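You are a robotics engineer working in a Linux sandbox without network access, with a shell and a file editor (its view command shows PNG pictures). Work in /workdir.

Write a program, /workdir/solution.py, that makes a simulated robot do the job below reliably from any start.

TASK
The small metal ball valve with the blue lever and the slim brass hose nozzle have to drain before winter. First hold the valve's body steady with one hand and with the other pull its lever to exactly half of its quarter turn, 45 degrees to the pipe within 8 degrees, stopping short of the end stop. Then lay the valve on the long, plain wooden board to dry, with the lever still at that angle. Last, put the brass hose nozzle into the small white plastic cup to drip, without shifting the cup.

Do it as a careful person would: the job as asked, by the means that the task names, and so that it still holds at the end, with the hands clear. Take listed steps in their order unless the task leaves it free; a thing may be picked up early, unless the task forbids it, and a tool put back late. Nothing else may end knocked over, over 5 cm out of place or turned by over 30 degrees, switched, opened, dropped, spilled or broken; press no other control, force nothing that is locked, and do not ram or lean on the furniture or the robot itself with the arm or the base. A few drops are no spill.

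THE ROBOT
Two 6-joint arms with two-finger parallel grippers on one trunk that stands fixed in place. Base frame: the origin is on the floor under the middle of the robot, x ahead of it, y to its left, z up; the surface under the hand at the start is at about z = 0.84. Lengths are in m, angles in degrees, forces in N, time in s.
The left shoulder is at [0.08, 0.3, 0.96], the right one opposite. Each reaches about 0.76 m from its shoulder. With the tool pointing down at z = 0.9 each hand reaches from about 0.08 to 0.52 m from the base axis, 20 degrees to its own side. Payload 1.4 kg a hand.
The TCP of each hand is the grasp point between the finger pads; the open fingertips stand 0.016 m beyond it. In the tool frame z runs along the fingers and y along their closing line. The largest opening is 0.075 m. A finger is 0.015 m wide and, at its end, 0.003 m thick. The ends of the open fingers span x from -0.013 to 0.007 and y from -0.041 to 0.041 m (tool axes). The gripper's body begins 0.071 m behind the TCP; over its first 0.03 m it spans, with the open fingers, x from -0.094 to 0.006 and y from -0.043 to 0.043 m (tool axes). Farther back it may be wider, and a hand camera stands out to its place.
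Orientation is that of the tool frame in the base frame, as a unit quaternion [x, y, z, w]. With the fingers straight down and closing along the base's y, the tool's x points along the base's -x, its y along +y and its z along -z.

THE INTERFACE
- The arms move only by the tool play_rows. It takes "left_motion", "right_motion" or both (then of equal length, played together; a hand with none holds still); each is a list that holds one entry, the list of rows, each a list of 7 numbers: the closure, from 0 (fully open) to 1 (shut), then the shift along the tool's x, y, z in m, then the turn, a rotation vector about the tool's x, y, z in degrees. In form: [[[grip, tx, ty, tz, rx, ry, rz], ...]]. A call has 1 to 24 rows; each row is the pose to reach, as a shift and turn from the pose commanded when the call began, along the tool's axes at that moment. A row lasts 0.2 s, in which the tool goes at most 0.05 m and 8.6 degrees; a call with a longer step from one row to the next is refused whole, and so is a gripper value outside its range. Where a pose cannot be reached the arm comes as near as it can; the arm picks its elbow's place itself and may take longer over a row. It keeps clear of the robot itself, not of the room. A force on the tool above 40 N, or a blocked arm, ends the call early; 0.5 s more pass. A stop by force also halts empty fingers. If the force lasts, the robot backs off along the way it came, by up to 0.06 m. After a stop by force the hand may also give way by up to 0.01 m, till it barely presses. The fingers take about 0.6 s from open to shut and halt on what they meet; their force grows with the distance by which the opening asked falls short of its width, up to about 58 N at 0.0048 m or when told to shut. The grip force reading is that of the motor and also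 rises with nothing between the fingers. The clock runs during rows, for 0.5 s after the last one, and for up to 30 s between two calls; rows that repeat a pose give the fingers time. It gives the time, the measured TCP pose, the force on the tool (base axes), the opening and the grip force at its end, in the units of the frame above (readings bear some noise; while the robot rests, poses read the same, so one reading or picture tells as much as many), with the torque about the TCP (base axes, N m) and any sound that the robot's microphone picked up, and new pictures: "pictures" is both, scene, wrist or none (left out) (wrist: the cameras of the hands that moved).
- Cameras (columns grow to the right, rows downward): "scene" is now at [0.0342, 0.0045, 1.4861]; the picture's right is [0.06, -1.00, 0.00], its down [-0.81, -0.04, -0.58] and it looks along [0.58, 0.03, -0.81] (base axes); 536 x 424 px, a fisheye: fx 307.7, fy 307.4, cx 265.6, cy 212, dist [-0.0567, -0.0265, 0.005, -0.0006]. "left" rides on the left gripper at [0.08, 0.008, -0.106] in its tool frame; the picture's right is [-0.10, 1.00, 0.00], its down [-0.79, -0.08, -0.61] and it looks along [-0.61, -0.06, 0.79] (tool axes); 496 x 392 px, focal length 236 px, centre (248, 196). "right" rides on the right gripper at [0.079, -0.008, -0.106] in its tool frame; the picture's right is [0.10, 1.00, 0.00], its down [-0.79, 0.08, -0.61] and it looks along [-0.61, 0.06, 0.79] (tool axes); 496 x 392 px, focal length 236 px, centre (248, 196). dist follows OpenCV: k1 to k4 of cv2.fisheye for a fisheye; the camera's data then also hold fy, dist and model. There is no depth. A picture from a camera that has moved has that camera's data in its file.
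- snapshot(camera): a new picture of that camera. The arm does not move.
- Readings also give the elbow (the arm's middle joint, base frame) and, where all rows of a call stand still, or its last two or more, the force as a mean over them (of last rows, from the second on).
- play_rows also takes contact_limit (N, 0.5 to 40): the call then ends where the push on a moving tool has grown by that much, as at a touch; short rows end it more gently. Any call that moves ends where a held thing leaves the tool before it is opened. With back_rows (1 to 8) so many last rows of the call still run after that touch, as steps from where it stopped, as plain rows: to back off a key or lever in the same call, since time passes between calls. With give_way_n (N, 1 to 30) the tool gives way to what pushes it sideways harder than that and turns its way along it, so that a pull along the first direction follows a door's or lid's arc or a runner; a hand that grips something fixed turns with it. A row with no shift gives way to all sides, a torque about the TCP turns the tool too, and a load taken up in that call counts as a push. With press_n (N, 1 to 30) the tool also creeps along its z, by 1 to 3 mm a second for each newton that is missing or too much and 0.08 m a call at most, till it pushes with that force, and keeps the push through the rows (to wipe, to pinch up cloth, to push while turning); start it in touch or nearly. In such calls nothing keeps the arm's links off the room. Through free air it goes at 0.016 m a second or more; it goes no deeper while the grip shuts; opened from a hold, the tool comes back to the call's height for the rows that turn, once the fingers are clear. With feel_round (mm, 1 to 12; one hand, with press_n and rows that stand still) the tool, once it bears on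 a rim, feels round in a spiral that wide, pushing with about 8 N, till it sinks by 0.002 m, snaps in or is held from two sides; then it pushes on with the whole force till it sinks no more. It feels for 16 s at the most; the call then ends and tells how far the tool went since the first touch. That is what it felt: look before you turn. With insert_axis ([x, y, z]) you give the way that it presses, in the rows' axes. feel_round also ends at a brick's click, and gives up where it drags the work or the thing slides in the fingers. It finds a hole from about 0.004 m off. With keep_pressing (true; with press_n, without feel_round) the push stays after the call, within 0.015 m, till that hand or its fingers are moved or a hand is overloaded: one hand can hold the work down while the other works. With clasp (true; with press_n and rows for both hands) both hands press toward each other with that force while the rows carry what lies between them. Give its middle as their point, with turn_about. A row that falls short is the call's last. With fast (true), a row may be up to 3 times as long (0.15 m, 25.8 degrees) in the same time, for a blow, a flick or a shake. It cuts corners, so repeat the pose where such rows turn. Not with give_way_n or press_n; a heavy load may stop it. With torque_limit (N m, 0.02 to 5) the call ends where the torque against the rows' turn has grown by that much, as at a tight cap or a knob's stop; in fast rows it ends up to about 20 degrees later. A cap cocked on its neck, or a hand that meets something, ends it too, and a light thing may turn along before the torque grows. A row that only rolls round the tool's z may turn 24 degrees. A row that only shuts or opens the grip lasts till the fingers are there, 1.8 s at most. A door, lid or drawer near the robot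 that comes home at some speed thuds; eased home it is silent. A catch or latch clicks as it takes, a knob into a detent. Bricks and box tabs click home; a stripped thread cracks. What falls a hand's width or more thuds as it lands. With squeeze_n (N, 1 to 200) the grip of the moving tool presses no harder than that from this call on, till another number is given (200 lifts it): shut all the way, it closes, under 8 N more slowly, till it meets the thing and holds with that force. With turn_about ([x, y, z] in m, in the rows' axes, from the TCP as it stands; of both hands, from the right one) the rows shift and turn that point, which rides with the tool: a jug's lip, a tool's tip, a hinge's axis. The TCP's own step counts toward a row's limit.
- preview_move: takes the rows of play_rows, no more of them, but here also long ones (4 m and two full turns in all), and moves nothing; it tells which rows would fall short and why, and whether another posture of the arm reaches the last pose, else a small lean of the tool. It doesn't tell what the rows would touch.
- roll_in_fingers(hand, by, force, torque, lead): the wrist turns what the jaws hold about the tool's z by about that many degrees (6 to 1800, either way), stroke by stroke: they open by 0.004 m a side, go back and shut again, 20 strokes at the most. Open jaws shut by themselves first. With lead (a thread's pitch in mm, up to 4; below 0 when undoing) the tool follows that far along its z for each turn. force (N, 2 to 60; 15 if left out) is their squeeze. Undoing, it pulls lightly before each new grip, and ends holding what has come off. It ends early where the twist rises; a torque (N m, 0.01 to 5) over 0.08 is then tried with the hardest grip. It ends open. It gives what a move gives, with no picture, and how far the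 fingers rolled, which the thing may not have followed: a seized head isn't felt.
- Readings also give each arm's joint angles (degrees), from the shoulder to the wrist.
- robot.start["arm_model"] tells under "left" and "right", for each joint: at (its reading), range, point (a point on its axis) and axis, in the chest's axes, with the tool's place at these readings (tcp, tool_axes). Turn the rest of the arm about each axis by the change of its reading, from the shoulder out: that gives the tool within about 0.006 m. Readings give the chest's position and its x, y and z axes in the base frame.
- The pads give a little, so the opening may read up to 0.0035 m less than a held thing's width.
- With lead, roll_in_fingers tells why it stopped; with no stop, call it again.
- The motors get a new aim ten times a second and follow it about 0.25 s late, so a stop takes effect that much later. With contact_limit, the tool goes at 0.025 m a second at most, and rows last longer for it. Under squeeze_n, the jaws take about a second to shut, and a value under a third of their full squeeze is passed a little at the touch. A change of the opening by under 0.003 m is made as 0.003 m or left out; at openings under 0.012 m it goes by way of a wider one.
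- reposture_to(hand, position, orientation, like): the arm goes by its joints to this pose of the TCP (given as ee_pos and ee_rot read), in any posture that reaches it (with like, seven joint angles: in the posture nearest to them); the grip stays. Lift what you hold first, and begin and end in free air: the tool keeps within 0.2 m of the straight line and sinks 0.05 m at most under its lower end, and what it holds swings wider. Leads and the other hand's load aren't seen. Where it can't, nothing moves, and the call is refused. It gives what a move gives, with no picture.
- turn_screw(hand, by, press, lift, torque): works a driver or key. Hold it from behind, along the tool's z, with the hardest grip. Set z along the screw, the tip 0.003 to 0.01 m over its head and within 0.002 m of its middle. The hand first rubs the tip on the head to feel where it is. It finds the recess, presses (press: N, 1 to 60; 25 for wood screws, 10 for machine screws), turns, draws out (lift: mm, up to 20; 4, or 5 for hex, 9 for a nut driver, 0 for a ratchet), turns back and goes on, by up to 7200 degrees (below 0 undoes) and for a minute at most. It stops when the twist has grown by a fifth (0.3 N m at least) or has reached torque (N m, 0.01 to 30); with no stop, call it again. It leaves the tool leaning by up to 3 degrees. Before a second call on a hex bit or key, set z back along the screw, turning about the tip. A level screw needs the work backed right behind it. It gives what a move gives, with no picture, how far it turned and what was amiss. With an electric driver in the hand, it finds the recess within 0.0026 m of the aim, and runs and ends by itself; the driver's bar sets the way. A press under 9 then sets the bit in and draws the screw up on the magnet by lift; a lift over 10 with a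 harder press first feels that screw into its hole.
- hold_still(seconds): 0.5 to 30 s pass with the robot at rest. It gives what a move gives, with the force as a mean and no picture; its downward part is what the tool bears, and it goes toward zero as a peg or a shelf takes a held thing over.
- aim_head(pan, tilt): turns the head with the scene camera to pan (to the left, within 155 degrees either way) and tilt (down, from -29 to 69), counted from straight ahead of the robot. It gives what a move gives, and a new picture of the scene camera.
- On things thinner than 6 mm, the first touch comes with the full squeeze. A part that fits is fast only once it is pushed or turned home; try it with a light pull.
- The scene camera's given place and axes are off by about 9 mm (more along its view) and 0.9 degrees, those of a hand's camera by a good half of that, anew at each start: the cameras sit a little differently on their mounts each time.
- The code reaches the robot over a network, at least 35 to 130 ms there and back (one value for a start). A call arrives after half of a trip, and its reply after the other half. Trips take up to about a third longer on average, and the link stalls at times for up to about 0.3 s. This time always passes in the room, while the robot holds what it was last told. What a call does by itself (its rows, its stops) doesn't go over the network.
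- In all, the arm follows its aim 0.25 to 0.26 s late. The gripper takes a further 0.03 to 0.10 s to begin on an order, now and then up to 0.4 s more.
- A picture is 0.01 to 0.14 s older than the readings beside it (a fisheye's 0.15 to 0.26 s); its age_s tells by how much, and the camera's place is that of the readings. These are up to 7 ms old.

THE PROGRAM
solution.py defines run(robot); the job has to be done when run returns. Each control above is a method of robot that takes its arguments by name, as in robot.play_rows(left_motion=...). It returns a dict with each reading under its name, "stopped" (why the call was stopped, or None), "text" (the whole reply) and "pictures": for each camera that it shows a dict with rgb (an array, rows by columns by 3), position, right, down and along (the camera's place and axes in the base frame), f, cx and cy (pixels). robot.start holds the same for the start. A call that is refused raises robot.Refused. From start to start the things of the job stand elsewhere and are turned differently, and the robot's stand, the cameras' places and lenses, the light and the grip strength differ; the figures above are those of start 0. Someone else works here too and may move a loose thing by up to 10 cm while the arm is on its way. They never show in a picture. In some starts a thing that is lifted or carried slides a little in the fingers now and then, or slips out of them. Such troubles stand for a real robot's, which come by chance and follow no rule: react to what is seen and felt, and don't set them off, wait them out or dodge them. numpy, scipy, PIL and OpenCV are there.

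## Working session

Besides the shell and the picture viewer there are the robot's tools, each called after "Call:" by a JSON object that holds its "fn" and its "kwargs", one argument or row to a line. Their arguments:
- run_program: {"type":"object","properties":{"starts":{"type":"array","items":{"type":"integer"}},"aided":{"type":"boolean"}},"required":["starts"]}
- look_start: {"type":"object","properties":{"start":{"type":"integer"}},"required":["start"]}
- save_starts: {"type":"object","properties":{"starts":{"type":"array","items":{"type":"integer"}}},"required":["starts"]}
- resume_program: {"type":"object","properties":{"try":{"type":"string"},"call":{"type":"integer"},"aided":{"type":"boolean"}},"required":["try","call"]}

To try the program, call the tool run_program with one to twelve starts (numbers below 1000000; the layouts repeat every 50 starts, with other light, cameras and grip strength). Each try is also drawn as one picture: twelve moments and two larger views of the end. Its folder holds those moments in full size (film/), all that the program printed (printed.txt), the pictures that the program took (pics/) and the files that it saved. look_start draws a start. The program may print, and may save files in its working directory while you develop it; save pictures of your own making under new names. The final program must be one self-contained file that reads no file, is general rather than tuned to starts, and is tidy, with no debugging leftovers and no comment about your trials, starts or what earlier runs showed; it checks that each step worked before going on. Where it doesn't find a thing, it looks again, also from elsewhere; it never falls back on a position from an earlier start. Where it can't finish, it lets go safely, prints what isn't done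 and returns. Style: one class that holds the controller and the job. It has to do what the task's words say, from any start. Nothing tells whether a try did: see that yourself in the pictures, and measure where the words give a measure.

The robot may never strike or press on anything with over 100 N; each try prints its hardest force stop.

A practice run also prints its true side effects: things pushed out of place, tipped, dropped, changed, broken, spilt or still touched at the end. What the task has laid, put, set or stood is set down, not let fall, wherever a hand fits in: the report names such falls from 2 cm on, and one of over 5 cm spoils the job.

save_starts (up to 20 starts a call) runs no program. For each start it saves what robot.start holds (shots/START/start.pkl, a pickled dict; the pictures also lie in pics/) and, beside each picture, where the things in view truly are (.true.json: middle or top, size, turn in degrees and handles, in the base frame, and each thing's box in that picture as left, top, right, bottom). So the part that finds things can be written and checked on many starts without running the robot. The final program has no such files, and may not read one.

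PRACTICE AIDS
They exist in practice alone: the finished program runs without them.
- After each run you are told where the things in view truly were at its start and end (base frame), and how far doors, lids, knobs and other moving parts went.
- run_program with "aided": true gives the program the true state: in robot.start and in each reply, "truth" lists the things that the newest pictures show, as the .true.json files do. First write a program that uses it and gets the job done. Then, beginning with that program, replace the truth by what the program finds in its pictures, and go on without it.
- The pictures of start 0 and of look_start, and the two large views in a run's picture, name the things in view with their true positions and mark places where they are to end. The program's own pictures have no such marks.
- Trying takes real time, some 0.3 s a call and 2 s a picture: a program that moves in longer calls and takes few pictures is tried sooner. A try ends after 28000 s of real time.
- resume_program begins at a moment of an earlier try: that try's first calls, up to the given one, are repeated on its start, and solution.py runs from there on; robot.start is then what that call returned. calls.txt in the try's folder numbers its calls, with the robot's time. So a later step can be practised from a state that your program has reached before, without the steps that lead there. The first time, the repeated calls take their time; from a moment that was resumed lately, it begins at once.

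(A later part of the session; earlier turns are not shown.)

```bash
cd /workdir && sed -n 401,760p src/e_job.py
```

```text
        return min(options, key=lambda option: option.cost)

    def choose_nudge(self):
        """Cost, and first and last pose (valve's frame), of the push that best frees the valve for a grasp."""
        valve, options = self.things["valve"], []
        for end, side, stroke in product((-1, 1), (-1, 1), (0.028, 0.042)):
            heading, tilt = grid(range(0, 360, 10), (36, 42, 48))
            ahead = tool(heading, 90)[:, :3, 2]
            hands = frame(-0.003 * ahead) @ tool(heading, tilt)
            contact = 0.018 + 0.008 * abs(ahead[:, 1])
            paths = np.stack([shift(0.033 * end, side * (contact + gap), 0.023) @ hands
                              for gap in (0.013, -stroke)], 1)
            moves = valve @ np.concatenate([paths, shift(z=0.05) @ paths[:, :1]], 1)
            cost = self.burden("right", moves, 0, skip=("valve",))
            cost += HOPELESS * ((side * ahead[:, 1] > 0.2) | (end * ahead[:, 0] > 0.4))
            pivot = shift(x=-0.015 * end)
            turned = valve @ pivot @ turn("z", -end * side * np.degrees(np.arctan(stroke / 0.048))) @ inv(pivot)
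            room = min(distance_to(name, pose, apply(turned, self.model("valve")["corners"])).min()
                       for name, pose in self.things.items() if name != "valve")
            later = 1.5 + strain(room / 0.02) + self.choose_grasp("valve", turned).cost
            options.append((cost.min() + later, paths[cost.argmin()]))
        return min(options, key=lambda option: option[0])

    def choose_entry(self, hand, hold):
        """Cost and the hand's poses (above, inside; cup's frame) for standing the nozzle in the cup."""
        heading, lean = grid(range(-90, 91, 10), range(-15, 16, 5))
        ahead = turn("z", -bearing(inv(hold)[:3, 2]))
        above, inside = (shift(z=z) @ turn("z", heading) @ shift(x=-slope / 3000) @ turn("y", slope) @ ahead @ inv(hold)
                         for z, slope in ((0.086, lean), (0.005, np.maximum(lean, 0.4 * lean))))
        cup = frame(self.things["cup"][:3, 3])
        moves = np.stack([shift(z=0.025) @ cup @ above, cup @ inside], 1)
        cost = self.burden(hand, moves, 0.035, skip=("cup", "nozzle")) + (lean / 15) ** 2
        k = cost.argmin()
        return cost[k], above[k], inside[k]

    def choose_spot(self):
        """A pose on bare table for the load, from which it can be taken well."""
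        load, picture = self.load, self.overview
        x, y = grid(np.arange(0.4, 0.66, 0.025), np.arange(-0.3, 0.15, 0.03))
        patches = apply(shift(x, y, TABLE), block(*[np.linspace(-0.05, 0.05, 7)] * 2, [0]))
        colours = sample(picture["lab"], project(picture, apply(inv(picture["pose"]), patches)))
        odd = norm(colours - np.median(colours, axis=(0, 1)), axis=-1) > 20
        ground = 2 * odd.mean(1) + 10 * (colours[..., 0] < 45).mean(1)
        index, yaw = grid(np.flatnonzero(ground < ground.min() + 1), range(0, 360, 10))
        spots = shift(x[index], y[index], TABLE) @ turn("z", yaw) @ load.rest
        puts = self.put(spots)
        moves = np.stack([puts, shift(z=0.05) @ puts, puts @ shift(z=-0.05)], 1)
        room = np.min([distance_to(name, pose, spots[:, :3, 3]) for name, pose in self.things.items()], 0)
        cost = self.burden(load.hand, moves, 0.045, skip=(load.name,)) + ground[index] + 2 * strain(room / 0.08)
        cost += 2 * norm(puts[:, :3, 3] - self.pose(load.hand)[:3, 3], axis=1)
        best = (np.inf, None)
        for k in np.argsort(cost)[:900]:
            if cost[k] < best[0]:
                best = min(best, (cost[k] + self.choose_grasp(load.name, spots[k]).cost, k))
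        return spots[best[1]]

    def choose_posture(self, hold):
        """Pose in which the right hand holds the valve so that the left can work the lever."""
        random = np.random.default_rng(0)
        leftmost = min(0.12, max(self.things[name][1, 3] for name in ("board", "cup")) - 0.03)
        low, high = np.array([[0.45, -0.15, 0.88, 50, -35, -180], [0.57, leftmost, 1.05, 130, 35, 180]])
        draws = random.uniform(low, high, (4000, 6))
        for narrowing in (0.1, 0.05, 0.03, 0.015, 0):
            poses = frame(draws[:, :3], Rotation.from_euler("ZYX", draws[:, 3:], degrees=True).as_matrix())
            right = poses @ inv(hold)
            room = np.min([norm(draws[:, :2] - self.things[name][:2, 3], axis=1) for name in ("nozzle", "cup")], 0)
            cost = (self.burden("right", np.stack([right, shift(z=0.03) @ right], 1), self.width("right"))
                    + self.burden("left", shift(z=-0.015) @ poses[:, None] @ SWEEP, 0.04)
                    + strain(room / 0.15) + 4 * draws[:, 2] - 3 * draws[:, 0])
            draws = np.repeat(draws[np.argsort(cost)[:10]], 40, axis=0)
            draws = (draws + narrowing * (high - low) * random.normal(size=draws.shape)).clip(low, high)
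        return poses[cost.argmin()]

    def choose_rest(self):
        """Pose for the valve on the board's middle line that leaves room to fetch the nozzle."""
        options, yaw = [], np.arange(0, 360, 10)
        for along in (0, -0.03, 0.03, -0.05, 0.05):
            rests = self.things["board"] @ shift(along, 0, BOARD_TOP - TABLE) @ turn("z", yaw) @ self.load.rest
            puts = self.put(rests)
            moves = np.stack([puts, shift(z=0.06) @ puts, puts @ shift(z=-0.05)], 1)
            cost = self.burden("right", moves, 0.045, skip=("board",)) + 0.3 * np.sin(np.radians(yaw)) ** 2
            self.things["valve"] = rests[cost.argmin()]
            self.entry_costs.clear()
            later = min(self.choose_grasp("nozzle", self.things["nozzle"]).cost, 10)
            options.append((cost.min() + later + 6 * abs(along), self.things.pop("valve")))
        return min(options, key=lambda option: option[0])[1]

    # ------------------------------------------------------------ taking and setting down

    def check_hold(self):
        """Measures how the load sits in the fingers, in which it may have sagged or slid."""
        load = self.load
        picture = self.look(load.hand, load.name)
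        guesses = picture["tool"] @ load.hold
        if load.name == "valve":
            sag, roll = grid(range(-8, 33, 8), (0,) if load.rest[2, 2] > 0.9 else (-25, 0, 25))
            guesses = picture["tool"] @ turn("y", sag) @ load.hold @ rolled(roll)
        seen = self.sight(picture, load.name, guesses, 0.008, (0.003, 0.003, 0.005, 4, 4, 4), least=0.15)
        load.hold = inv(picture["tool"]) @ seen

    def put(self, rests):
        """The hand's poses that bring the load to rest; a valve that has sagged much stays askew."""
        load = self.load
        hands = shift(z=load.level) @ rests @ inv(load.hold)
        if load.name != "valve":
            return hands
        eased = hands @ turn("y", (np.degrees(np.arccos(-hands[..., 2, 2])) - 54).clip(0))
        corners = apply(load.hold, self.model("valve")["corners"])
        return shift(z=apply(hands, corners)[..., 2].min(-1) - apply(eased, corners)[..., 2].min(-1)) @ eased

    def nudge(self, path):
        """Turns the valve on the table by pushing one of its ends with the shut fingers."""
        self.closure["right"] = 1.0
        self.travel("right", shift(z=0.06) @ self.things["valve"] @ path[0])
        valve = self.sight(self.look("right"), "valve", self.things["valve"], 0.03)
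        self.settle("right", valve @ path[0], 0.004)
        valve = self.sight(self.look("right"), "valve", valve)
        self.settle("right", valve @ path[0], 0.003)
        self.glide("right", valve @ path[1], step=0.004)
        self.glide("right", shift(z=0.01) @ valve @ path[0])
        self.glide("right", shift(z=0.06) @ self.pose("right"))

    def take(self, grasp, seen):
        """Closes in on a thing by sight, grips it and lifts it."""
        name, hand = grasp.name, grasp.hand
        self.failed_grasps.append((hand, self.things[name] @ grasp.pose))
        self.closure[hand] = 1 - grasp.opening / WIDEST
        self.travel(hand, standoff(seen @ grasp.pose, 0.05))
        for back, reach, spread in ((0.025, 0.025, LOOSE), (0, 0.02, NEAR), (0, 0.012, NEAR)):
            seen = self.sight(self.look(hand), name, seen, reach, spread, least=0.35)
            self.relocate(name, seen)
            self.settle(hand, seen @ grasp.pose @ shift(z=-back), 0.003)
        if self.gap(hand, seen @ grasp.pose) > 0.025 or norm((self.pose(hand) - seen @ grasp.pose)[:3, 3]) > 0.01:
            raise RuntimeError(f"the hand does not get to the {name}")
        self.grip(hand, 0)
        if not 0.011 < self.width(hand) < 0.031:
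            raise RuntimeError(f"the fingers missed the {name}")
        self.failed_grasps.clear()
        self.load, grasp.origin, grasp.width = grasp, self.pose(hand), self.width(hand)
        grasp.level = self.middle(name, seen)[2] - self.middle(name, self.things.pop(name))[2]
        self.glide(hand, shift(z=0.05) @ self.pose(hand), step=0.008)
        self.check_hold()

    def pick(self, name):
        """Takes a thing up, or only turns it where that makes for a much better grasp."""
        grasp = self.choose_grasp(name, self.things[name])
        hand, self.closure[grasp.hand] = grasp.hand, 0.0
        self.travel(hand, eased(hand, standoff(self.things[name] @ grasp.pose, 0.085)))
        seen = self.find(hand, name)
        self.relocate(name, seen)
        grasp = self.choose_grasp(name, self.things[name])
        if name == "valve" and grasp.cost > DETOUR + 1.5 and self.things[name][2, 2] > 0.5:
            cost, path = self.choose_nudge()
            if cost < grasp.cost:
                return self.nudge(path)
        if grasp.cost > HOPELESS:
            raise RuntimeError(f"the {name} is out of reach")
        if grasp.hand != hand:
            self.park(hand)
            seen = self.things[name]
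        self.take(grasp, seen)

    def fetch(self, name):
        """Gets a thing into a grasp that suits the job, setting it down on the way if need be."""
        for _ in range(5):
            if not self.load:
                self.pick(name)
            if self.load and self.load.direct:
                return
            if self.load:
                spot = self.choose_spot()
                self.carry(spot)
                self.set_down(spot)
            self.survey(name)
        raise RuntimeError(f"no good grasp of the {name} was found")

    def carry(self, rest):
        """Brings the load a little above a pose."""
        self.travel(self.load.hand, shift(z=0.045) @ self.put(rest))
        self.check_hold()
        self.settle(self.load.hand, shift(z=0.03) @ self.put(rest), 0.006)

    def set_down(self, rest):
        load = self.load
        self.lower(self.put(rest))
        self.things[load.name] = self.pose(load.hand) @ load.hold
        self.let_go(load.hand, 0.024)

    def let_go(self, hand, wider, back=0.05):
        """Opens the fingers, at first just enough for a load to settle between them, and withdraws."""
        width = self.width(hand)
        if self.holds(hand):
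            self.load = None
            self.grip(hand, width + 0.005)
        self.grip(hand, width + wider)
        self.glide(hand, eased(hand, shift(z=0.03) @ self.pose(hand) @ shift(z=-back)), step=0.01)

    def recover(self, keep):
        """After a mishap: frees the hands, except (with keep) one that still holds its load well."""
        self.reading = self.robot.hold_still(seconds=0.5)
        if self.load and self.width(self.load.hand) < 0.005:
            self.load = None
        if self.load:
            keep = keep and self.width(self.load.hand) > self.load.width - 0.003
            self.load.width = self.width(self.load.hand)
        for hand in SIDE:
            if not self.holds(hand):
                if self.pose(hand)[2, 3] < 1.0 or self.width(hand) < 0.03:
                    self.let_go(hand, max(0, 0.04 - self.width(hand)))
                self.park(hand)
        if self.load and not keep:
            hand, origin = self.load.hand, self.load.origin
            if norm((self.pose(hand) - origin)[:2, 3]) > 0.03:
                self.travel(hand, shift(z=0.05) @ origin)
            self.lower(origin)
            self.let_go(hand, 0.024)

    # ------------------------------------------------------------ the lever

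    def read_lever(self, valve):
        """Measures the lever from two sides. Returns the valve's pose."""
        hold, angles = self.load.hold, []
        guesses = shift(z=(-0.024, 0, 0.024))[:, None] @ valve @ inv(hold) @ turn("y", (-8, 0, 10, 20)) @ hold
        for side in (25, 0):
            self.settle("left", valve @ turn("z", -side) @ PINCH @ shift(z=-0.06), 0.008)
            picture = self.look("left", "valve")
            pose = inv(picture["pose"]) @ self.sight(picture, "valve", guesses, 0.03, least=0.3)
            score, angle, pose = fit_lever(picture, pose)
            if score < 0.45:
                raise RuntimeError("the lever does not show clearly")
            guesses = valve = picture["pose"] @ pose
            angles.append(angle)
            self.lever = round(np.mean(angles))
        return valve

    def present_valve(self):
        """Holds the valve where the left hand can swing the lever, allowing for how it is seen to sit."""
        hold, self.closure["left"] = self.load.hold, 1 - 0.04 / WIDEST
        for _ in range(3):
            planned = self.choose_posture(hold)
            self.travel("right", planned @ inv(hold))
            self.settle("right", planned @ inv(hold), 0.006)
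            self.travel("left", planned @ turn("z", -25) @ PINCH @ shift(z=-0.1))
            valve = self.read_lever(planned)
            if self.burden("left", (valve @ SWEEP)[None], 0.04)[0] < 0.7:
                return valve
            hold = inv(self.pose("right")) @ valve
            self.glide("left", eased("left", self.pose("left") @ shift(z=-0.08)))
        raise RuntimeError("the left hand cannot follow the lever")

    def pull_lever(self, valve, lift, slack):
        """Pinches the lever, swings it about the stem to the goal, and lets go of it."""
        pinch = turn("z", -self.lever) @ shift(z=lift) @ PINCH
        self.settle("left", valve @ pinch @ shift(z=-0.055), 0.006)
        for back in (0.025, 0):
            self.settle("left", valve @ pinch @ shift(z=-back))
            valve = self.sight(self.look("left", "valve"), "valve", valve)
        self.settle("left", valve @ pinch)
        self.grip("left", 0)
        if 0.011 < self.width("left") < 0.017:
            way = LEVER_GOAL - self.lever
            end = way + slack * np.sign(way)
            angles = np.r_[np.linspace(0, end, int(abs(end) / 3) + 2)[1:], end, np.linspace(end, way, 3)]
            self.play("left", valve @ turn("z", -angles) @ inv(valve) @ self.pose("left"))
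            self.lever = LEVER_GOAL
        self.grip("left", 0.034)
        self.glide("left", self.pose("left") @ shift(z=-0.055))
        return valve

    def set_lever(self):
        valve, slack = self.present_valve(), 3
        if self.lever <= 4:  # it rests against its stop
            self.lever = 0
        for lift in (0, -0.003, 0.003, -0.005, 0.005):
            wanted = LEVER_GOAL - self.lever
            if abs(wanted) <= 3:
                break
            valve = self.read_lever(self.pull_lever(valve, lift, slack))
            if abs(LEVER_GOAL - self.lever - wanted) > 1 or abs(wanted) < 10:
                slack = np.clip(slack + (LEVER_GOAL - self.lever) * np.sign(wanted), 1, slack + 4)
        if abs(self.lever - LEVER_GOAL) > 4:
            raise RuntimeError("the lever does not come to its angle")
        self.glide("left", self.pose("left") @ shift(z=-0.04))
        self.park("left")

    # ------------------------------------------------------------ the steps

    def lay_valve(self):
        rest = self.choose_rest()
        self.carry(rest)
        self.set_down(rest)
        self.survey("board", "valve")
        ends = apply(self.things["valve"], block((-0.03, 0.03), (0,), (0.017,))) * [1, 1, 0] + [0, 0, TABLE]
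        if any(self.support("valve", *ends[:, :2].T) < BOARD_TOP):
            raise RuntimeError("the valve is not on the board")

    def drain_valve(self):
        self.survey("board", "valve", "nozzle", "cup")
        self.fetch("valve")
        self.set_lever()
        self.lay_valve()

    def stand_nozzle(self):
        hand, cup = self.load.hand, self.things["cup"]
        above = self.choose_entry(hand, self.load.hold)[1]
        self.travel(hand, eased(hand, shift(z=0.015) @ cup @ frame(-0.055 * above[:3, 2] * [1, 1, 0]) @ above))
        self.check_hold()
        _, above, inside = self.choose_entry(hand, self.load.hold)
        for goal, reach, least in ((shift(z=0.005) @ above, 0.035, 0.35), (above, 0.015, 0.3), (shift(z=0.04) @ inside, 0.012, 0.3)):
            score, seen = self.fit(self.look(hand), "cup", cup, reach, (0.01, 0.01, 0.01, 3, 3, 1))
            if score > least:
                cup = frame(apply(seen, [0, 0, 0.06])) @ shift(z=-0.06)
            else:
                self.confirm_cup()
            self.settle(hand, cup @ goal, 0.004)
            if norm((self.pose(hand) - cup @ goal)[:3, 3]) > 0.014:
                raise RuntimeError("the nozzle does not go into the cup")
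        self.lower(cup @ inside)
        self.things["nozzle"] = self.pose(hand) @ self.load.hold
        self.let_go(hand, 0.014, back=0)

    def drain_nozzle(self):
        if not self.load and self.nozzle_in_cup():
            return
        self.survey("nozzle", "cup")
        self.fetch("nozzle")
        self.stand_nozzle()
        if not self.nozzle_in_cup():
            raise RuntimeError("the nozzle is not in the cup")

    def attempt(self, step):
        """Tries a step until it works. Returns what went wrong if it never does."""
        for number in range(8):
            try:
                return step()
            except (RuntimeError, self.robot.Refused) as error:
                trouble = error
            for _ in range(3):
                with suppress(RuntimeError, self.robot.Refused):
                    self.recover(keep=number % 2 == 0)
                    break
        return trouble

    def run(self):
        steps = {"checking the cameras": self.calibrate,
                 "setting the lever and laying the valve on the board": self.drain_valve,
                 "putting the nozzle into the cup": self.drain_nozzle}
        for number, step in enumerate(steps.values()):
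            trouble = self.attempt(step)
            if trouble:
                print(f"Not done: {'; '.join(list(steps)[number:])} ({trouble}).")
                return
        print("Done.")


def run(robot):
    Job(robot).run()
```

```bash
cd /workdir && cat dev/dbg.py dev/drop.py dev/edit.py dev/sum.py; ls dev runs
```

```text
# ======== development logging ========
import pickle, time, traceback
_STACK = []; _LOG = open('log.txt', 'w'); _REC = []; _depth = [0]; _JOB = []
def _p(*a): print('  ' * _depth[0] + ' '.join(map(str, a)), file=_LOG, flush=True)
def _s(x):
    if isinstance(x, np.ndarray) and x.shape == (4, 4):
        return '[%d %d %d|%d %d %d]' % (*np.round(x[:3, 3] * 1000), *np.round(Rotation.from_matrix(x[:3, :3]).as_euler('ZYX', degrees=True)))
    if isinstance(x, np.ndarray): return str(np.round(x, 3).tolist()) if x.size < 8 else 'arr'
    if isinstance(x, dict): return '{}'
    if isinstance(x, SimpleNamespace): return '<%s %s c%.2f o%d %s %s>' % (x.name, x.hand, x.cost, x.opening * 1000, 'D' if x.direct else '-', _s(x.pose))
    if isinstance(x, (tuple, list)): return '(' + ' '.join(map(_s, x)) + ')'
    if isinstance(x, float): return '%.3f' % x
    return str(x)
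def _wrap(name, quiet=False):
    f = getattr(Job, name, None)
    if f is None: return
    def g(self, *a, **k):
        _JOB[:] = [self]
        if not quiet: _p('>', name, *map(_s, a), 't=%.0f' % self.reading['t'], '#%d' % _N[0]); _depth[0] += 1
        _STACK.append(name)
        try: r = f(self, *a, **k)
        except Exception as e:
            if not getattr(e, '_told', 0): _p('! %s: %r' % ('/'.join(_STACK), e)); e._told = 1
            raise
        finally:
            _STACK.pop()
            if not quiet: _depth[0] -= 1
        if name in ('settle', 'travel'):
            _p(name, a[0][0], _s(a[1]), 'miss', np.round((self.pose(a[0]) - a[1])[:3, 3] * 1000).astype(int).tolist(), 'clear %d' % (1000 * self.clearance(a[0], self.pose(a[0]), self.width(a[0]))), '#%d' % _N[0])
        elif name == 'grip': _p('grip', a[0][0], self.width(a[0]))
        elif name == 'calibrate': _p('mount', *[np.round(m * 1000, 1) for m in self.mount_error.values()])
        elif name == 'check_hold': _p('hold', _s(inv(self.load.hold)), self.width(self.load.hand))
        elif name == 'read_lever': _p('lever', self.lever)
        elif name == 'survey': _p(*[n + _s(t) for n, t in self.things.items()])
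        elif name == 'relocate': _p('head_error', _s(self.head_error), _s(self.things[a[0]]))
        elif name == 'choose_grasp':
            if not _busy[0]: _p(name, _s(r))
        elif r is not None: _p('=', name, _s(r))
        return r
    setattr(Job, name, g)
_busy = [0]; _N = [0]
def _mute(name):
    f = getattr(Job, name, None)
    if f is None: return
    def g(self, *a, **k):
        _busy[0] += 1
        try: return f(self, *a, **k)
        finally: _busy[0] -= 1
    setattr(Job, name, g)
for _n in 'choose_spot choose_rest choose_nudge'.split(): _mute(_n)
for _n in 'survey pick take nudge set_down lower set_lever pull_lever lay_valve drain_valve drain_nozzle stand_nozzle present_valve recover confirm_cup nozzle_in_cup reposture'.split(): _wrap(_n)
for _n in 'calibrate relocate find settle travel grip check_hold read_lever choose_grasp choose_spot choose_rest choose_posture choose_nudge'.split(): _wrap(_n, True)
_search = search
def search(picture, model, poses, *a, **k):
    score, pose = _search(picture, model, poses, *a, **k)
    _REC.append(dict(pic={k: v for k, v in picture.items() if k not in ('lab', 'slopes', 'colour', 'free', 'tints')}, free=picture['free'].astype(bool), name=model['name'],
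                     lever=_JOB[0].lever if _JOB else 0, where=list(_STACK), poses=poses if len(poses) < 40 else None, args=a, pose=pose, score=score))
    mid = model['middle']; near = min(poses, key=lambda T: norm(apply(T, mid) - apply(pose, mid)) + norm(T[:3, :3] - pose[:3, :3]) / 20)
    _p('fit%d' % (len(_REC) - 1), model['name'], '%.2f' % score, _s(pose), 'd', np.round((apply(pose, mid) - apply(poses[len(poses) // 2] if len(poses) < 40 else near, mid)) * 1000).astype(int).tolist())
    return score, pose
class _Robot:
    def __init__(self, robot): self._r = robot; self.start = robot.start; self.Refused = robot.Refused; self._seen = {}
    def __getattr__(self, name):
        def call(**k):
            r = getattr(self._r, name)(**k); _N[0] += 1
            for l in r['text'].split('\n'):
                if 'short' in l or 'sound' in l.lower() or 'heard' in l: _p('~', l[:150])
            if r.get('stopped'): _p('~ STOP', r['stopped'])
            if name == 'play_rows' and _depth[0] and _TRACE[0]:
                h = 'left' if 'left_motion' in k else 'right'; _p('.', np.round(np.array(r[h + '_ee_pos']) * 1000, 1).tolist())
            for t in r.get('truth', []):
                n = t['name']
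                if n in ('ball valve', 'ball valve lever', 'hose nozzle', 'mixing cup', 'oak shelf board'):
                    v = t['now'] if 'now' in t else (t['centre'], t['yaw'], t['tilt'])
                    if self._seen.get(n) != v: _p('   TRUE', n, v); self._seen[n] = v
            return r
        return call
_TRACE = [0]
_lower = Job.lower
def _lower2(self, *a, **k):
    _TRACE[0] = 1
    try: return _lower(self, *a, **k)
    finally: _TRACE[0] = 0
Job.lower = _lower2
_run = run
def run(robot):
    try: _run(_Robot(robot))
    except Exception: _p(traceback.format_exc()[-700:]); print(traceback.format_exc()[-300:])
    finally: pickle.dump(_REC, open('rec.pkl', 'wb'))


# ======== practice: drop each load once, early in the carry ========
_DROP = dict(valve=1, nozzle=1)
_rng = np.random.default_rng()
_travel = Job.travel
def _travel2(self, hand, goal):
    if self.holds(hand) and _DROP.get(self.load.name) and 'recover' not in _STACK:
        _DROP[self.load.name] -= 1
        path = self.route(hand, goal); k = min(len(path), _rng.integers(1, 7))
        origin = self.pose(hand); steps = inv(origin) @ path[:k + 2]
        rows = [[1.0 if i < k - 1 else 0.3, *s[:3, 3].tolist(), *rotation_vector(s).tolist()] for i, s in enumerate(steps)]
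        _p('~ DROP at row %d' % k)
        self.reading = self.robot.play_rows(**{hand + '_motion': [rows]})
        self.reading = self.robot.play_rows(**{hand + '_motion': [[[0.3, 0, 0, 0, 0, 0, 0]] * 3]})
        self.play(hand, np.array([self.pose(hand)] * 4))
    return _travel(self, hand, goal)
Job.travel = _travel2
import re
def sub(path, old, new, count=1):
    p='/workdir/src/'+path; s=open(p).read()
    assert old in s, old[:60]
    open(p,'w').write(s.replace(old,new,count))
def method(name, text, path='e_job.py', indent='    '):
    """replace a whole def"""
    p='/workdir/src/'+path; s=open(p).read()
    m=re.search(r'^%sdef %s\(.*?(?=^\n*%s(def |# ---|@)|^\n*(def |class |# ---)|\Z)'%(indent,name,indent), s, re.S|re.M)
    assert m, name
    open(p,'w').write(s[:m.start()]+text.strip('\n')+'\n'+s[m.end():] if text else s[:m.start()]+s[m.end():].lstrip('\n'))
# python3 dev/sum.py 020 -> one block per try
import sys,glob,re,ast,numpy as np
for pat in sys.argv[1:]:
  for d in sorted(glob.glob(f'/workdir/runs/{pat}*')):
    L=open(d+'/log.txt').read().split('\n'); T={}; T0={}; ev=[]; low=None; sc={}; cur='ball valve'; before='?'
    def add(e):
        if not ev or ev[-1]!=e: ev.append(e)
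    for i,l in enumerate(L):
        s=l.strip(); m=re.match(r'TRUE (.*?) ([\(\-\d].*)',s)
        if m:
            n=m[1]; v=ast.literal_eval(m[2]); T[n]=v; T0.setdefault(n,v)
        elif s.startswith('> lower'): low=1
        elif s.startswith('grip') and low: low=None; add('rel(%s)'%before)
        elif s.startswith('!'): low=None; add('\n   !%d '%(i+1)+re.sub(r'drain_\w+/|RuntimeError|[()\']','',s[2:])[:100]+'\n  ')
        elif s.startswith('~'): add('~'+re.sub(r'; short.*|\(1 is.*','',re.sub(r'.*\(row \d+: ','',s))[:28])
        elif s.startswith('lever'): add('L%s/%s'%(s.split()[1],T.get('ball valve lever')))
        elif s.startswith('> take'): g=s.split(); add('take:%s,%s,%s,%s,%s'%(g[2][1],g[3][0],g[4],g[5],g[6])); cur='ball valve' if 'valve' in g[2] else 'hose nozzle'
        elif s.startswith('hold'): g=re.findall(r'-?[\d.]+',s); add('h[%s %s %s|%s w%.0f]'%(g[0],g[1],g[2],g[4],float(g[6])*1000))
        elif s.startswith('> nudge'): add('NUDGE')
        elif s.startswith('> repost'): add('HOP')
        if low and s.startswith('.'):
            v=T.get(cur); before='z%s t%s'%(v[0][2],v[2]) if v else '?'
    cup=np.hypot(*(np.array(T['mixing cup'][0])-T0['mixing cup'][0])[:2])*1000 if 'mixing cup' in T else -1
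    P=open(d+'/printed.txt').read().strip()
    print(d.split('/')[-1],P[:8],'cup %.0f'%cup); print('  ',' '.join(ev)[:1500])
dev:
b1.py
b2.py
b3.py
b4.py
b5.py
b6.py
build.sh
c1.py
c2.py
c3.py
c4.py
c5.py
dbg.py
drop.py
e1.py
e10.py
e2.py
e3.py
e4.py
e5.py
e6.py
e7.py
e8.py
e9.py
edit.py
f1.py
f5.py
f6.py
fits.py
full.py
h1.py
j1.py
j2.py
k1.py
k2.py
keep.py
l1.py
l2.py
l3.py
lay.py
lib0.py
mont.py
n1.py
n2.py
n3.py
n4.py
noz.pkl
nozg.pkl
p1.py
r1.py
s1.py
s2.py
src_v1
src_v2
src_v3
sum.py
t1.py
t2.py
t3.py
t4.py
t5.py
v1.py
v2.py
v3.py
vis0.py

runs:
002_start1
005_start6
006_start20
007_start20
008_start0
008_start25
009_start20
010_start20
011_start20
012_start2
013_start3
014_start3
015_start3
016_start3
016_start9
017_start9
018_start9
019_start3
019_start9
020_start0
020_start1
020_start4
020_start5
020_start7
020_start9
021_start7
025_start13
026_start10
026_start13
026_start22
026_start4
026_start7
026_start8
027_start10
027_start4
027_start7
027_start8
028_start10
028_start4
028_start7
028_start8
029_start11
029_start12
029_start15
029_start16
030_start16
031_start11
```

```bash
cd /workdir && for d in runs/0{08,1,2}*; do [ -f $d/log.txt ] && grep -H -n -m6 -E "slipped|left the tool|no longer|leaves" $d/log.txt | cut -c1-220; done; cat truth.py | head -30; python3 truth.py 2>/dev/null | head -60
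```

```text
runs/016_start9/log.txt:314:    ~ STOP stopped in row 7 (left hand): the held thing left the tool; the commanded pose is now the measured one
runs/016_start9/log.txt:316:    ! pick: RuntimeError('the nozzle slipped')
runs/016_start9/log.txt:317:  ! drain_nozzle: RuntimeError('the nozzle slipped')
runs/020_start0/log.txt:118:      ~ STOP stopped in row 6 (right hand): the held thing left the tool; the commanded pose is now the measured one
runs/020_start0/log.txt:120:      ! drain_valve/pick/take: RuntimeError('the valve slipped')
runs/020_start0/log.txt:245:      ~ STOP stopped in row 7 (left hand): the held thing left the tool; the commanded pose is now the measured one
runs/020_start0/log.txt:247:      ! drain_nozzle/pick/take: RuntimeError('the nozzle slipped')
runs/020_start0/log.txt:280:      ! drain_nozzle/pick/take: RuntimeError('the nozzle slipped')
runs/020_start5/log.txt:135:      ~ STOP stopped in row 3 (left hand): the held thing left the tool; the commanded pose is now the measured one
runs/020_start5/log.txt:138:      ! drain_valve/set_lever/pull_lever: RuntimeError('a move was stopped: stopped in row 3 (left hand): the held thing left the tool; the commanded pose is now the measured one')
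runs/020_start9/log.txt:48:    ~ STOP stopped in row 4 (right hand): the held thing left the tool; the commanded pose is now the measured one
runs/020_start9/log.txt:50:    ! drain_valve/set_lever/travel: RuntimeError('the valve slipped')
runs/026_start10/log.txt:71:    ~ STOP stopped in row 7 (right hand): the held thing left the tool; the commanded pose is now the measured one
runs/026_start10/log.txt:73:    ! drain_valve/set_lever/travel: RuntimeError('the valve slipped')
runs/026_start10/log.txt:112:    ~ STOP stopped in row 1 (right hand): the held thing left the tool; the commanded pose is now the measured one
runs/026_start10/log.txt:114:    ! drain_valve/set_lever/travel: RuntimeError('the valve slipped')
runs/026_start13/log.txt:213:      ~ STOP stopped in row 7 (right hand): the held thing left the tool; the commanded pose is now the measured one
runs/026_start13/log.txt:215:      ! drain_valve/pick/take: RuntimeError('the valve slipped')
runs/028_start10/log.txt:75:      ~ STOP stopped in row 8 (right hand): the held thing left the tool; the commanded pose is now the measured one
runs/028_start10/log.txt:77:      ! drain_valve/set_lever/present_valve/travel: RuntimeError('the valve slipped')
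runs/028_start10/log.txt:118:      ~ STOP stopped in row 9 (right hand): the held thing left the tool; the commanded pose is now the measured one
runs/028_start10/log.txt:120:      ! drain_valve/set_lever/present_valve/travel: RuntimeError('the valve slipped')
runs/029_start11/log.txt:51:      ! drain_valve/set_lever/present_valve: RuntimeError('the valve slipped')
runs/029_start12/log.txt:48:      ! drain_valve/set_lever/present_valve: RuntimeError('the valve slipped')
runs/029_start12/log.txt:422:    ! drain_nozzle/stand_nozzle: RuntimeError('the nozzle slipped')
runs/029_start15/log.txt:49:  ! drain_valve: RuntimeError('the valve slipped')
runs/029_start16/log.txt:49:  ! drain_valve: RuntimeError('the valve slipped')
runs/029_start16/log.txt:274:    ! drain_nozzle/stand_nozzle: RuntimeError('the nozzle slipped')
import json,pickle,glob,numpy as np
def truth(s):
    th={}
    for c in ['scene','left','right']:
        for t in json.load(open(f'/workdir/shots/{s}/pics/000_{c}.true.json'))['things']: th[t['name']]=t
    return th
def start(s): return pickle.load(open(f'/workdir/shots/{s}/start.pkl','rb'))
if __name__=='__main__':
  names=set()
  for s in range(50):
    th=truth(s); names|=set(th)
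    o=f'{s:2d} '
    for n in ['ball valve','hose nozzle','mixing cup','oak shelf board']:
        if n not in th: o+=' --- |'; continue
        t=th[n];x,y,z=t['centre']
        rl=np.hypot(x-.06,y-.3);rr=np.hypot(x-.06,y+.3)
        o+=f"{x:.3f} {y:6.3f} "+(f"{t['yaw']:5.0f} " if n[0] in 'bo' else '')+f"L{rl:.2f} R{rr:.2f} "+('' if t['tilt']==0 else 'TILT')+'|'
    print(o, [round(v,3) for n in ['ball valve','hose nozzle','mixing cup','oak shelf board'] if n in th for v in th[n]['size']]!=[0.085, 0.034, 0.044,0.028, 0.028, 0.085,0.067, 0.067, 0.066,0.22,0.1,0.02], th.get('ball valve',{}).get('foot_top_z'))
  print(names)
 0 0.577 -0.099   -89 L0.65 R0.55 |0.578  0.022 L0.59 R0.61 |0.571  0.130 L0.54 R0.67 |0.432 -0.077  -127 L0.53 R0.43 | False [0.84, 0.884]
 1 0.617 -0.078    20 L0.67 R0.60 |0.709  0.034 L0.70 R0.73 |0.610  0.083 L0.59 R0.67 |0.456  0.076    62 L0.45 R0.55 | False [0.84, 0.884]
 2 0.536 -0.154  -141 L0.66 R0.50 |0.595  0.069 L0.58 R0.65 |0.696  0.148 L0.65 R0.78 |0.470  0.064   -77 L0.47 R0.55 | False [0.84, 0.884]
 3 0.552 -0.052     2 L0.60 R0.55 |0.510  0.132 L0.48 R0.62 |0.569  0.242 L0.51 R0.74 |0.400  0.153    74 L0.37 R0.57 | False [0.84, 0.884]
 4 0.545 -0.069    50 L0.61 R0.54 |0.738 -0.109 L0.79 R0.70 |0.620  0.061 L0.61 R0.67 |0.428  0.065  -172 L0.44 R0.52 | False [0.84, 0.884]
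 5 0.455 -0.019  -112 L0.51 R0.48 |0.627  0.151 L0.59 R0.72 |0.533  0.230 L0.48 R0.71 |0.410  0.208   -86 L0.36 R0.62 | False [0.84, 0.884]
 6 0.455 -0.150  -105 L0.60 R0.42 |0.609 -0.082 L0.67 R0.59 |0.638  0.050 L0.63 R0.68 |0.430  0.002   166 L0.48 R0.48 | False [0.84, 0.884]
 7 0.590 -0.078  -145 L0.65 R0.57 |0.577  0.022 L0.59 R0.61 |0.572  0.205 L0.52 R0.72 |0.442  0.145    94 L0.41 R0.59 | False [0.84, 0.884]
 8 0.655 -0.067  -112 L0.70 R0.64 |0.630  0.136 L0.59 R0.72 |0.623  0.046 L0.62 R0.66 |0.475  0.099    98 L0.46 R0.58 | False [0.84, 0.884]
 9 0.495 -0.063    94 L0.57 R0.50 |0.591  0.060 L0.58 R0.64 |0.637  0.173 L0.59 R0.75 |0.454  0.144   105 L0.42 R0.59 | False [0.84, 0.884]
10 0.528 -0.040    81 L0.58 R0.54 |0.702  0.117 L0.67 R0.77 |0.621  0.075 L0.60 R0.67 |0.453  0.141   -71 L0.42 R0.59 | False [0.84, 0.884]
11 0.532 -0.087   101 L0.61 R0.52 |0.633  0.078 L0.61 R0.69 |0.527  0.153 L0.49 R0.65 |0.370  0.074   -86 L0.38 R0.49 | False [0.84, 0.884]
12 0.587 -0.053   -49 L0.63 R0.58 |0.637  0.022 L0.64 R0.66 |0.628  0.172 L0.58 R0.74 |0.458  0.151    97 L0.42 R0.60 | False [0.84, 0.884]
13 0.678  0.009   -97 L0.68 R0.69 |0.713  0.083 L0.69 R0.76 |0.700  0.194 L0.65 R0.81 |0.464  0.101   136 L0.45 R0.57 | False [0.84, 0.884]
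14 0.594 -0.086   120 L0.66 R0.58 |0.622  0.004 L0.64 R0.64 |0.568  0.202 L0.52 R0.71 |0.498  0.093  -178 L0.48 R0.59 | False [0.84, 0.884]
15 0.521 -0.153  -142 L0.65 R0.48 |0.570  0.051 L0.57 R0.62 |0.580  0.125 L0.55 R0.67 |0.434  0.108   -72 L0.42 R0.55 | False [0.84, 0.884]
16 0.584 -0.123   177 L0.67 R0.55 |0.644  0.000 L0.66 R0.66 |0.601  0.095 L0.58 R0.67 |0.460  0.033   -90 L0.48 R0.52 | False [0.84, 0.884]
17 0.580 -0.082   -53 L0.65 R0.56 |0.667  0.040 L0.66 R0.70 |0.578  0.188 L0.53 R0.71 |0.385  0.046    78 L0.41 R0.47 | False [0.84, 0.884]
18 0.613 -0.140    94 L0.71 R0.58 |0.693  0.114 L0.66 R0.76 |0.573  0.118 L0.54 R0.66 |0.479 -0.077  -102 L0.56 R0.47 | False [0.84, 0.884]
19 0.500 -0.101   -78 L0.60 R0.48 |0.566 -0.060 L0.62 R0.56 |0.560  0.140 L0.52 R0.67 |0.464  0.041  -178 L0.48 R0.53 | False [0.84, 0.884]
20 0.513 -0.108    55 L0.61 R0.49 |0.664 -0.053 L0.70 R0.65 |0.621  0.173 L0.58 R0.73 |0.471  0.032  -173 L0.49 R0.53 | False [0.84, 0.884]
21 0.567  0.005   -29 L0.59 R0.59 |0.636  0.079 L0.62 R0.69 |0.606  0.226 L0.55 R0.76 |0.417  0.184    27 L0.38 R0.60 | False [0.84, 0.884]
22 0.645 -0.135   -68 L0.73 R0.61 |0.617 -0.055 L0.66 R0.61 |0.698  0.000 L0.71 R0.71 |0.494  0.078    27 L0.49 R0.58 | False [0.84, 0.884]
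23 0.550 -0.150  -159 L0.67 R0.51 |0.611 -0.015 L0.63 R0.62 |0.609  0.119 L0.58 R0.69 |0.427  0.020   -99 L0.46 R0.49 | False [0.84, 0.884]
24 0.545  0.035   -33 L0.55 R0.59 |0.666 -0.060 L0.70 R0.65 |0.616  0.183 L0.57 R0.74 |0.421  0.080   -90 L0.42 R0.52 | False [0.84, 0.884]
25 0.573 -0.068   104 L0.63 R0.56 |0.734  0.093 L0.71 R0.78 |0.701  0.194 L0.65 R0.81 |0.478  0.094   176 L0.47 R0.57 | False [0.84, 0.884]
26 0.586 -0.125    42 L0.68 R0.55 |0.531  0.053 L0.53 R0.59 |0.591  0.145 L0.55 R0.69 |0.408  0.076   -83 L0.41 R0.51 | False [0.84, 0.884]
27 0.538 -0.153  -157 L0.66 R0.50 |0.654 -0.090 L0.71 R0.63 |0.561  0.027 L0.57 R0.60 |0.439  0.047    86 L0.46 R0.51 | False [0.84, 0.884]
28 0.476 -0.166   -33 L0.62 R0.44 |0.574  0.050 L0.57 R0.62 |0.643  0.166 L0.60 R0.75 |0.452  0.073    73 L0.45 R0.54 | False [0.84, 0.884]
29 0.508 -0.209   156 L0.68 R0.46 |0.554 -0.031 L0.59 R0.56 |0.570  0.136 L0.54 R0.67 |0.441  0.054    97 L0.45 R0.52 | False [0.84, 0.884]
30 0.522 -0.177   -82 L0.66 R0.48 |0.628 -0.090 L0.69 R0.61 |0.639  0.158 L0.60 R0.74 |0.427  0.034    99 L0.45 R0.50 | False [0.84, 0.884]
31 0.466 -0.101    23 L0.57 R0.45 |0.618  0.109 L0.59 R0.69 |0.520  0.130 L0.49 R0.63 |0.410  0.076   -90 L0.42 R0.51 | False [0.84, 0.884]
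32 0.500 -0.073   -30 L0.58 R0.50 |0.630  0.086 L0.61 R0.69 |0.596  0.014 L0.61 R0.62 |0.443  0.107    78 L0.43 R0.56 | False [0.84, 0.884]
33 0.531 -0.193   -91 L0.68 R0.48 |0.680 -0.095 L0.74 R0.65 |0.606  0.091 L0.58 R0.67 |0.377 -0.029    64 L0.46 R0.42 | False [0.84, 0.884]
34 0.547 -0.124  -179 L0.65 R0.52 |0.626  0.072 L0.61 R0.68 |0.552  0.113 L0.53 R0.64 |0.378  0.049  -142 L0.41 R0.47 | False [0.84, 0.884]
35 0.651 -0.061   172 L0.69 R0.64 |0.550  0.155 L0.51 R0.67 |0.611  0.233 L0.56 R0.77 |0.409  0.092   122 L0.41 R0.52 | False [0.84, 0.884]
36 0.531 -0.087   107 L0.61 R0.52 |0.617  0.042 L0.61 R0.65 |0.656  0.200 L0.60 R0.78 |0.453  0.113   112 L0.44 R0.57 | False [0.84, 0.884]
37 0.578 -0.148  -160 L0.68 R0.54 |0.618  0.007 L0.63 R0.64 |0.590  0.079 L0.57 R0.65 |0.389  0.030  -106 L0.43 R0.47 | False [0.84, 0.884]
38 0.466 -0.137  -105 L0.60 R0.44 |0.514  0.038 L0.52 R0.57 |0.511  0.110 L0.49 R0.61 |0.369  0.080   -90 L0.38 R0.49 | False [0.84, 0.884]
39 0.575 -0.036    55 L0.61 R0.58 |0.541  0.054 L0.54 R0.60 |0.555  0.255 L0.50 R0.74 |0.442  0.031   -88 L0.47 R0.51 | False [0.84, 0.884]
40 0.540 -0.118  -122 L0.64 R0.51 |0.712 -0.109 L0.77 R0.68 |0.673  0.141 L0.63 R0.76 |0.493  0.090   -77 L0.48 R0.58 | False [0.84, 0.884]
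41 0.532 -0.140  -147 L0.65 R0.50 |0.615  0.016 L0.62 R0.64 |0.665  0.105 L0.64 R0.73 |0.460  0.050   -90 L0.47 R0.53 | False [0.84, 0.884]
42 0.580 -0.068   -87 L0.64 R0.57 |0.661 -0.002 L0.67 R0.67 |0.582  0.045 L0.58 R0.63 |0.392  0.008    74 L0.44 R0.45 | False [0.84, 0.884]
43 0.559 -0.123  -154 L0.65 R0.53 |0.626 -0.012 L0.65 R0.64 |0.654  0.144 L0.61 R0.74 |0.436 -0.008   -83 L0.49 R0.48 | False [0.84, 0.884]
44 0.521 -0.114  -126 L0.62 R0.50 |0.594 -0.074 L0.65 R0.58 |0.602  0.149 L0.56 R0.70 |0.473  0.014   179 L0.50 R0.52 | False [0.84, 0.884]
45 0.569 -0.073   -84 L0.63 R0.56 |0.626 -0.067 L0.67 R0.61 |0.589  0.128 L0.56 R0.68 |0.454  0.022    95 L0.48 R0.51 | False [0.84, 0.884]
46 0.462 -0.059   122 L0.54 R0.47 |0.682  0.043 L0.67 R0.71 |0.622  0.167 L0.58 R0.73 |0.416  0.142  -148 L0.39 R0.57 | False [0.84, 0.884]
47 0.574 -0.163    11 L0.69 R0.53 |0.586 -0.108 L0.67 R0.56 |0.456  0.165 L0.42 R0.61 |0.444 -0.074    88 L0.54 R0.45 | False [0.84, 0.884]
48 0.619 -0.191   -68 L0.74 R0.57 |0.690 -0.027 L0.71 R0.69 |0.600  0.141 L0.56 R0.70 |0.490 -0.040    99 L0.55 R0.50 | False [0.84, 0.884]
49 0.608 -0.088    64 L0.67 R0.59 |0.594  0.059 L0.59 R0.64 |0.586  0.184 L0.54 R0.71 |0.392 -0.031   -93 L0.47 R0.43 | False [0.84, 0.884]
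{'mixing cup', 'tin of paste wax', 'trailer hubcap', 'spray bottle', 'ball valve lever', 'hose nozzle', 'waxing brush', 'spray bottle trigger', 'wheel cloth', 'ball valve', 'oak shelf board', 'sanding block', 'chore list'}
```

```bash
cd /workdir && cat start0/pics/000_right.json | head -40; cat dev/fits.py dev/full.py dev/f5.py dev/c4.py dev/r1.py; sed -n 45,110p runs/029_start11/log.txt
```

```text
{"position": [0.3193, -0.3104, 0.9904], "right": [-0.0952, 0.9954, -0.0093], "down": [0.7846, 0.0807, 0.6147], "along": [0.6127, 0.0512, -0.7887], "f": 236.0, "cx": 248.0, "cy": 196.0, "age_s": 0.019}# python3 dev/fits.py run idx... -> overlay montage
import sys,pickle,glob; sys.path.insert(0,'/workdir')
for f in ('a_head','b_shapes','c_vision'): exec(open(f'/workdir/src/{f}.py').read())
def load(run): return pickle.load(open(glob.glob(f'/workdir/runs/*{run}*')[0]+'/rec.pkl','rb'))
def pic(r):
    p=prepare(r['pic']); p['pose']=r['pic']['pose']; p['free']=r['free'].astype(np.float32); return p
def tile(r,label,pose=None,W=380,H=380):
    p=pic(r); M=shape(r['name'],r['lever'] if r['name']=='valve' else 0); T=inv(p['pose'])@(r['pose'] if pose is None else pose)
    u=outline(p,M,T)[1]; c=(u.min(0)+u.max(0))/2; k=min(5,W/max(60,1.5*np.ptp(u,axis=0).max())); k=max(k,.8)
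    c=c.clip([W/k/3,H/k/3],[p['rgb'].shape[1]-W/k/3,p['rgb'].shape[0]-H/k/3])
    A=np.array([[k,0,W/2-k*c[0]],[0,k,H/2-k*c[1]]]); rgb=p['rgb'].copy(); rgb[...,1][~r['free']]//=2; rgb[...,1][~r['free']]+=40
    im=cv2.warpAffine(rgb,A,(W,H),flags=cv2.INTER_CUBIC)
    for q in u*k+A[:,2]: cv2.circle(im,(int(q[0]*16),int(q[1]*16)),16,(255,0,255),-1,cv2.LINE_AA,4)
    cv2.putText(im,label,(3,15),0,.5,(255,0,0),1,16); return im[...,::-1]
def sheet(t,cols=4):
    cols=min(cols,len(t)); t+=[t[0]*0]*(-len(t)%cols); cv2.imwrite('/workdir/pics/m.png',np.vstack([np.hstack(t[i:i+cols]) for i in range(0,len(t),cols)]))
if __name__=='__main__':
    t=[]
    for a in sys.argv[1:]:
        if '_' in a: R=load(a); run=a
        else: t.append(tile(R[int(a)],f"{run} {a} {R[int(a)]['score']:.2f}"))
    sheet(t)
# python3 dev/full.py run idx... -> whole pictures with the fit
import sys; sys.argv=sys.argv; exec(open('/workdir/dev/fits.py').read().split("if __name__")[0])
t=[]
for a in sys.argv[1:]:
    if '_' in a: R=load(a); run=a; continue
    r=R[int(a)]; p=pic(r); M=shape(r['name'],r['lever'] if r['name']=='valve' else 0)
    im=p['rgb'].copy(); im[...,1][~r['free']]//=2; im=np.ascontiguousarray(im)
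    for q in outline(p,M,inv(p['pose'])@r['pose'])[1]: cv2.circle(im,(int(q[0]),int(q[1])),0,(255,0,255),-1)
    if r['poses'] is not None:
        for q in outline(p,M,inv(p['pose'])@r['poses'][len(r['poses'])//2])[1]: cv2.circle(im,(int(q[0]),int(q[1])),0,(0,255,0),-1)
    im=cv2.resize(im,(536,424)); cv2.putText(im,f"{run} {a} {r['score']:.2f}",(3,15),0,.5,(255,0,0),1,16); t.append(im[...,::-1])
sheet(t,3)
# rerun recorded wrist fits with the present fit()
import sys,time,os
exec(open('/workdir/dev/fits.py').read().split("if __name__")[0])
for f in ('d_arm','e_job'): exec(open(f'/workdir/src/{f}.py').read())
j=Job.__new__(Job); n=0; diffs=[]
for d in sorted(glob.glob('/workdir/runs/'+sys.argv[1]+'*')):
    R=pickle.load(open(d+'/rec.pkl','rb'))
    for i,r in enumerate(R):
        if 'dist' in r['pic'] or 'survey' in r['where'] or r['poses'] is None: continue
        j.lever=r['lever']; P=np.array(r['poses']); reach,spread=r['args'][:2]; g=P[1::3]
        if 'find' in r['where']: g=shift(z=0.004)@P[1]; reach=0.045
        elif 'read_lever' in r['where'] and len(g)>4: g=g[4:8]; reach=0.04
        t=time.time(); s,p=j.fit(pic(r),r['name'],g,reach,spread); t=time.time()-t
        e=norm(j.middle(r['name'],p)-j.middle(r['name'],r['pose']))*1000; diffs.append((s-r['score'],e))
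        if abs(s-r['score'])>0.04 or e>3: print(d.split('/')[-1],i,r['where'][-1],r['name'],'%.2f -> %.2f moved %.0f  %.1fs'%(r['score'],s,e,t))
print(len(diffs),np.median(diffs,0))
import sys,time
exec(open('/workdir/dev/fits.py').read().split("if __name__")[0])
for f in ('d_arm','e_job'): exec(open(f'/workdir/src/{f}.py').read())
t=[]
for run,idx,name,lever in (('028_start10',30,'valve',0),('028_start10',18,'valve',0),('020_start9',10,'valve',0),('020_start7',30,'nozzle',0),('020_start9',29,'valve',45)):
    R=load(run); j=Job.__new__(Job); j.lever=lever; j.things={}; j.first_overview=pic(R[0]); j.overview=pic(R[idx])
    t0=time.time(); s,p=j.spot(j.overview,name); print(run,idx,round(s,2),(p[:3,3]*1000).round(),Rotation.from_matrix(p[:3,:3]).as_euler('ZYX',degrees=True).round(),round(time.time()-t0,1))
    t.append(tile(dict(R[idx],name=name,lever=lever),'%s %.2f'%(run,s),p))
sheet(t,5)
import sys; sys.path.insert(0,'/workdir')
for f in ('a_head','b_shapes','c_vision','d_arm','e_job'): exec(open(f'/workdir/src/{f}.py').read())
def P(x,y,z,a,b,c): return frame(np.array([x,y,z])/1000, Rotation.from_euler('ZYX',[a,b,c],degrees=True).as_matrix())
def S(x): return '[%d %d %d|%d %d %d]' % (*np.round(x[:3, 3] * 1000), *np.round(Rotation.from_matrix(x[:3, :3]).as_euler('ZYX', degrees=True)))
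j=Job.__new__(Job); j.lever=0
j.things=dict(board=P(453,152,840,110,0,0),nozzle=P(701,129,840,0,0,0),cup=P(623,88,840,0,0,0))
hold=inv(P(-30,0,22,-180,41,179))
j.load=SimpleNamespace(hand='right',name='valve',hold=hold)
start=P(437,-100,905,-106,42,-174)
j.pose=lambda h:start; j.width=lambda h:0.0257
goal=P(509,56,928,76,-17,-74)@inv(hold)
print(S(goal), joints_for('right',np.array([start,goal]))[0].round())
for p in j.route('right',goal): print(S(p), S(p@hold), joints_for('right',p[None])[0].round())
  > set_lever t=37 #25
    > present_valve t=37 #25
      = choose_posture [523 40 960|100 -16 -79]
      ~ DROP at row 6
         TRUE ball valve ([0.556, -0.078, 0.856], 68.0, 102)
         TRUE ball valve ([0.557, -0.078, 0.856], 68.0, 105)
      ! drain_valve/set_lever/present_valve: RuntimeError('the valve slipped')
> recover t=43 #28
  grip r 0.04
  travel r [330 -360 1030|180 10 180] miss [3, 1, 3] clear 175 #32
> drain_valve t=54 #32
  > survey board valve nozzle cup t=54 #32
    fit9 board 0.62 [381 72 839|93 0 0] d [31, -8, -1]
    fit10 valve 0.16 [498 411 840|91 0 0] d [-12, 11, 0]
    fit11 valve 0.41 [549 -71 861|68 0 105] d [-26, 2, 0]
    fit12 nozzle 0.38 [644 77 840|0 0 0] d [-26, -83, 0]
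    fit13 nozzle 0.06 [704 -431 856|0 82 179] d [-8, -31, 0]
    fit14 cup 0.55 [538 151 841|0 0 0] d [28, -9, 1]
  board[381 72 840|93 0 0] nozzle[644 77 840|0 0 0] cup[538 151 840|0 0 0] valve[549 -71 861|68 0 105]
  > pick valve t=55 #34
    choose_grasp <valve right c0.95 o75 D [-31 9 19|-134 21 -89]>
    travel r [548 -170 948|-151 34 144] miss [-1, -6, 1] clear 73 #35
    fit15 valve 0.25 [588 -41 888|69 -1 106] d [39, 31, 22]
    fit16 valve 0.30 [591 -43 880|59 2 106] d [32, 28, 0]
    ! drain_valve/pick/find: RuntimeError('the valve is not where it was')
> recover t=70 #36
  grip r 0.075
  travel r [330 -360 1030|180 10 180] miss [-1, 0, -3] clear 169 #40
> drain_valve t=80 #40
  > survey board valve nozzle cup t=80 #40
    fit17 board 0.62 [381 73 839|93 0 0] d [31, -7, -1]
    fit18 valve 0.16 [497 412 840|91 0 0] d [-13, 12, 0]
    fit19 valve 0.41 [549 -71 861|68 0 105] d [-26, 2, 0]
    fit20 nozzle 0.38 [644 77 840|0 0 0] d [-26, -83, 0]
    fit21 cup 0.55 [538 151 841|0 0 0] d [28, -9, 1]
  board[381 73 840|93 0 0] nozzle[644 77 840|0 0 0] cup[538 151 840|0 0 0] valve[549 -71 861|68 0 105]
  > pick valve t=81 #42
    choose_grasp <valve right c0.95 o75 D [-31 9 19|-134 21 -89]>
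    travel r [547 -170 948|-151 34 144] miss [1, -8, 9] clear 82 #43
    fit22 valve 0.27 [588 -40 891|68 1 106] d [39, 31, 25]
    fit23 valve 0.28 [576 -68 866|-30 1 -104] d [12, 27, -1]
    ! drain_valve/pick/find: RuntimeError('the valve is not where it was')
> recover t=94 #44
  grip r 0.075
  travel r [330 -360 1030|180 10 180] miss [-1, 0, -2] clear 170 #48
> drain_valve t=104 #48
  > survey board valve nozzle cup t=104 #48
    fit24 board 0.62 [381 72 839|93 0 0] d [31, -8, -1]
    fit25 valve 0.17 [497 412 840|91 0 0] d [-13, 12, 0]
    fit26 valve 0.41 [549 -71 861|68 0 105] d [-26, 2, 0]
    fit27 nozzle 0.38 [644 77 840|0 0 0] d [-26, -83, 0]
    fit28 cup 0.55 [538 151 841|0 0 0] d [28, -9, 1]
  board[381 72 840|93 0 0] nozzle[644 77 840|0 0 0] cup[538 151 840|0 0 0] valve[549 -71 861|68 0 105]
  > pick valve t=106 #50
    choose_grasp <valve right c0.95 o75 D [-31 9 19|-134 21 -89]>
    travel r [547 -170 948|-151 34 144] miss [1, -7, 8] clear 81 #51
    fit29 valve 0.26 [571 -75 897|64 -1 104] d [22, -5, 32]
    fit30 valve 0.26 [588 -39 878|-87 0 -100] d [33, 43, 1]
    ! drain_valve/pick/find: RuntimeError('the valve is not where it was')
> recover t=118 #52
  grip r 0.075
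  travel r [330 -360 1030|180 10 180] miss [-1, 1, -2] clear 170 #56
> drain_valve t=128 #56
  > survey board valve nozzle cup t=128 #56
    fit31 board 0.62 [381 73 839|93 0 0] d [31, -7, -1]
    fit32 valve 0.17 [497 413 840|91 0 0] d [-13, 13, 0]
```

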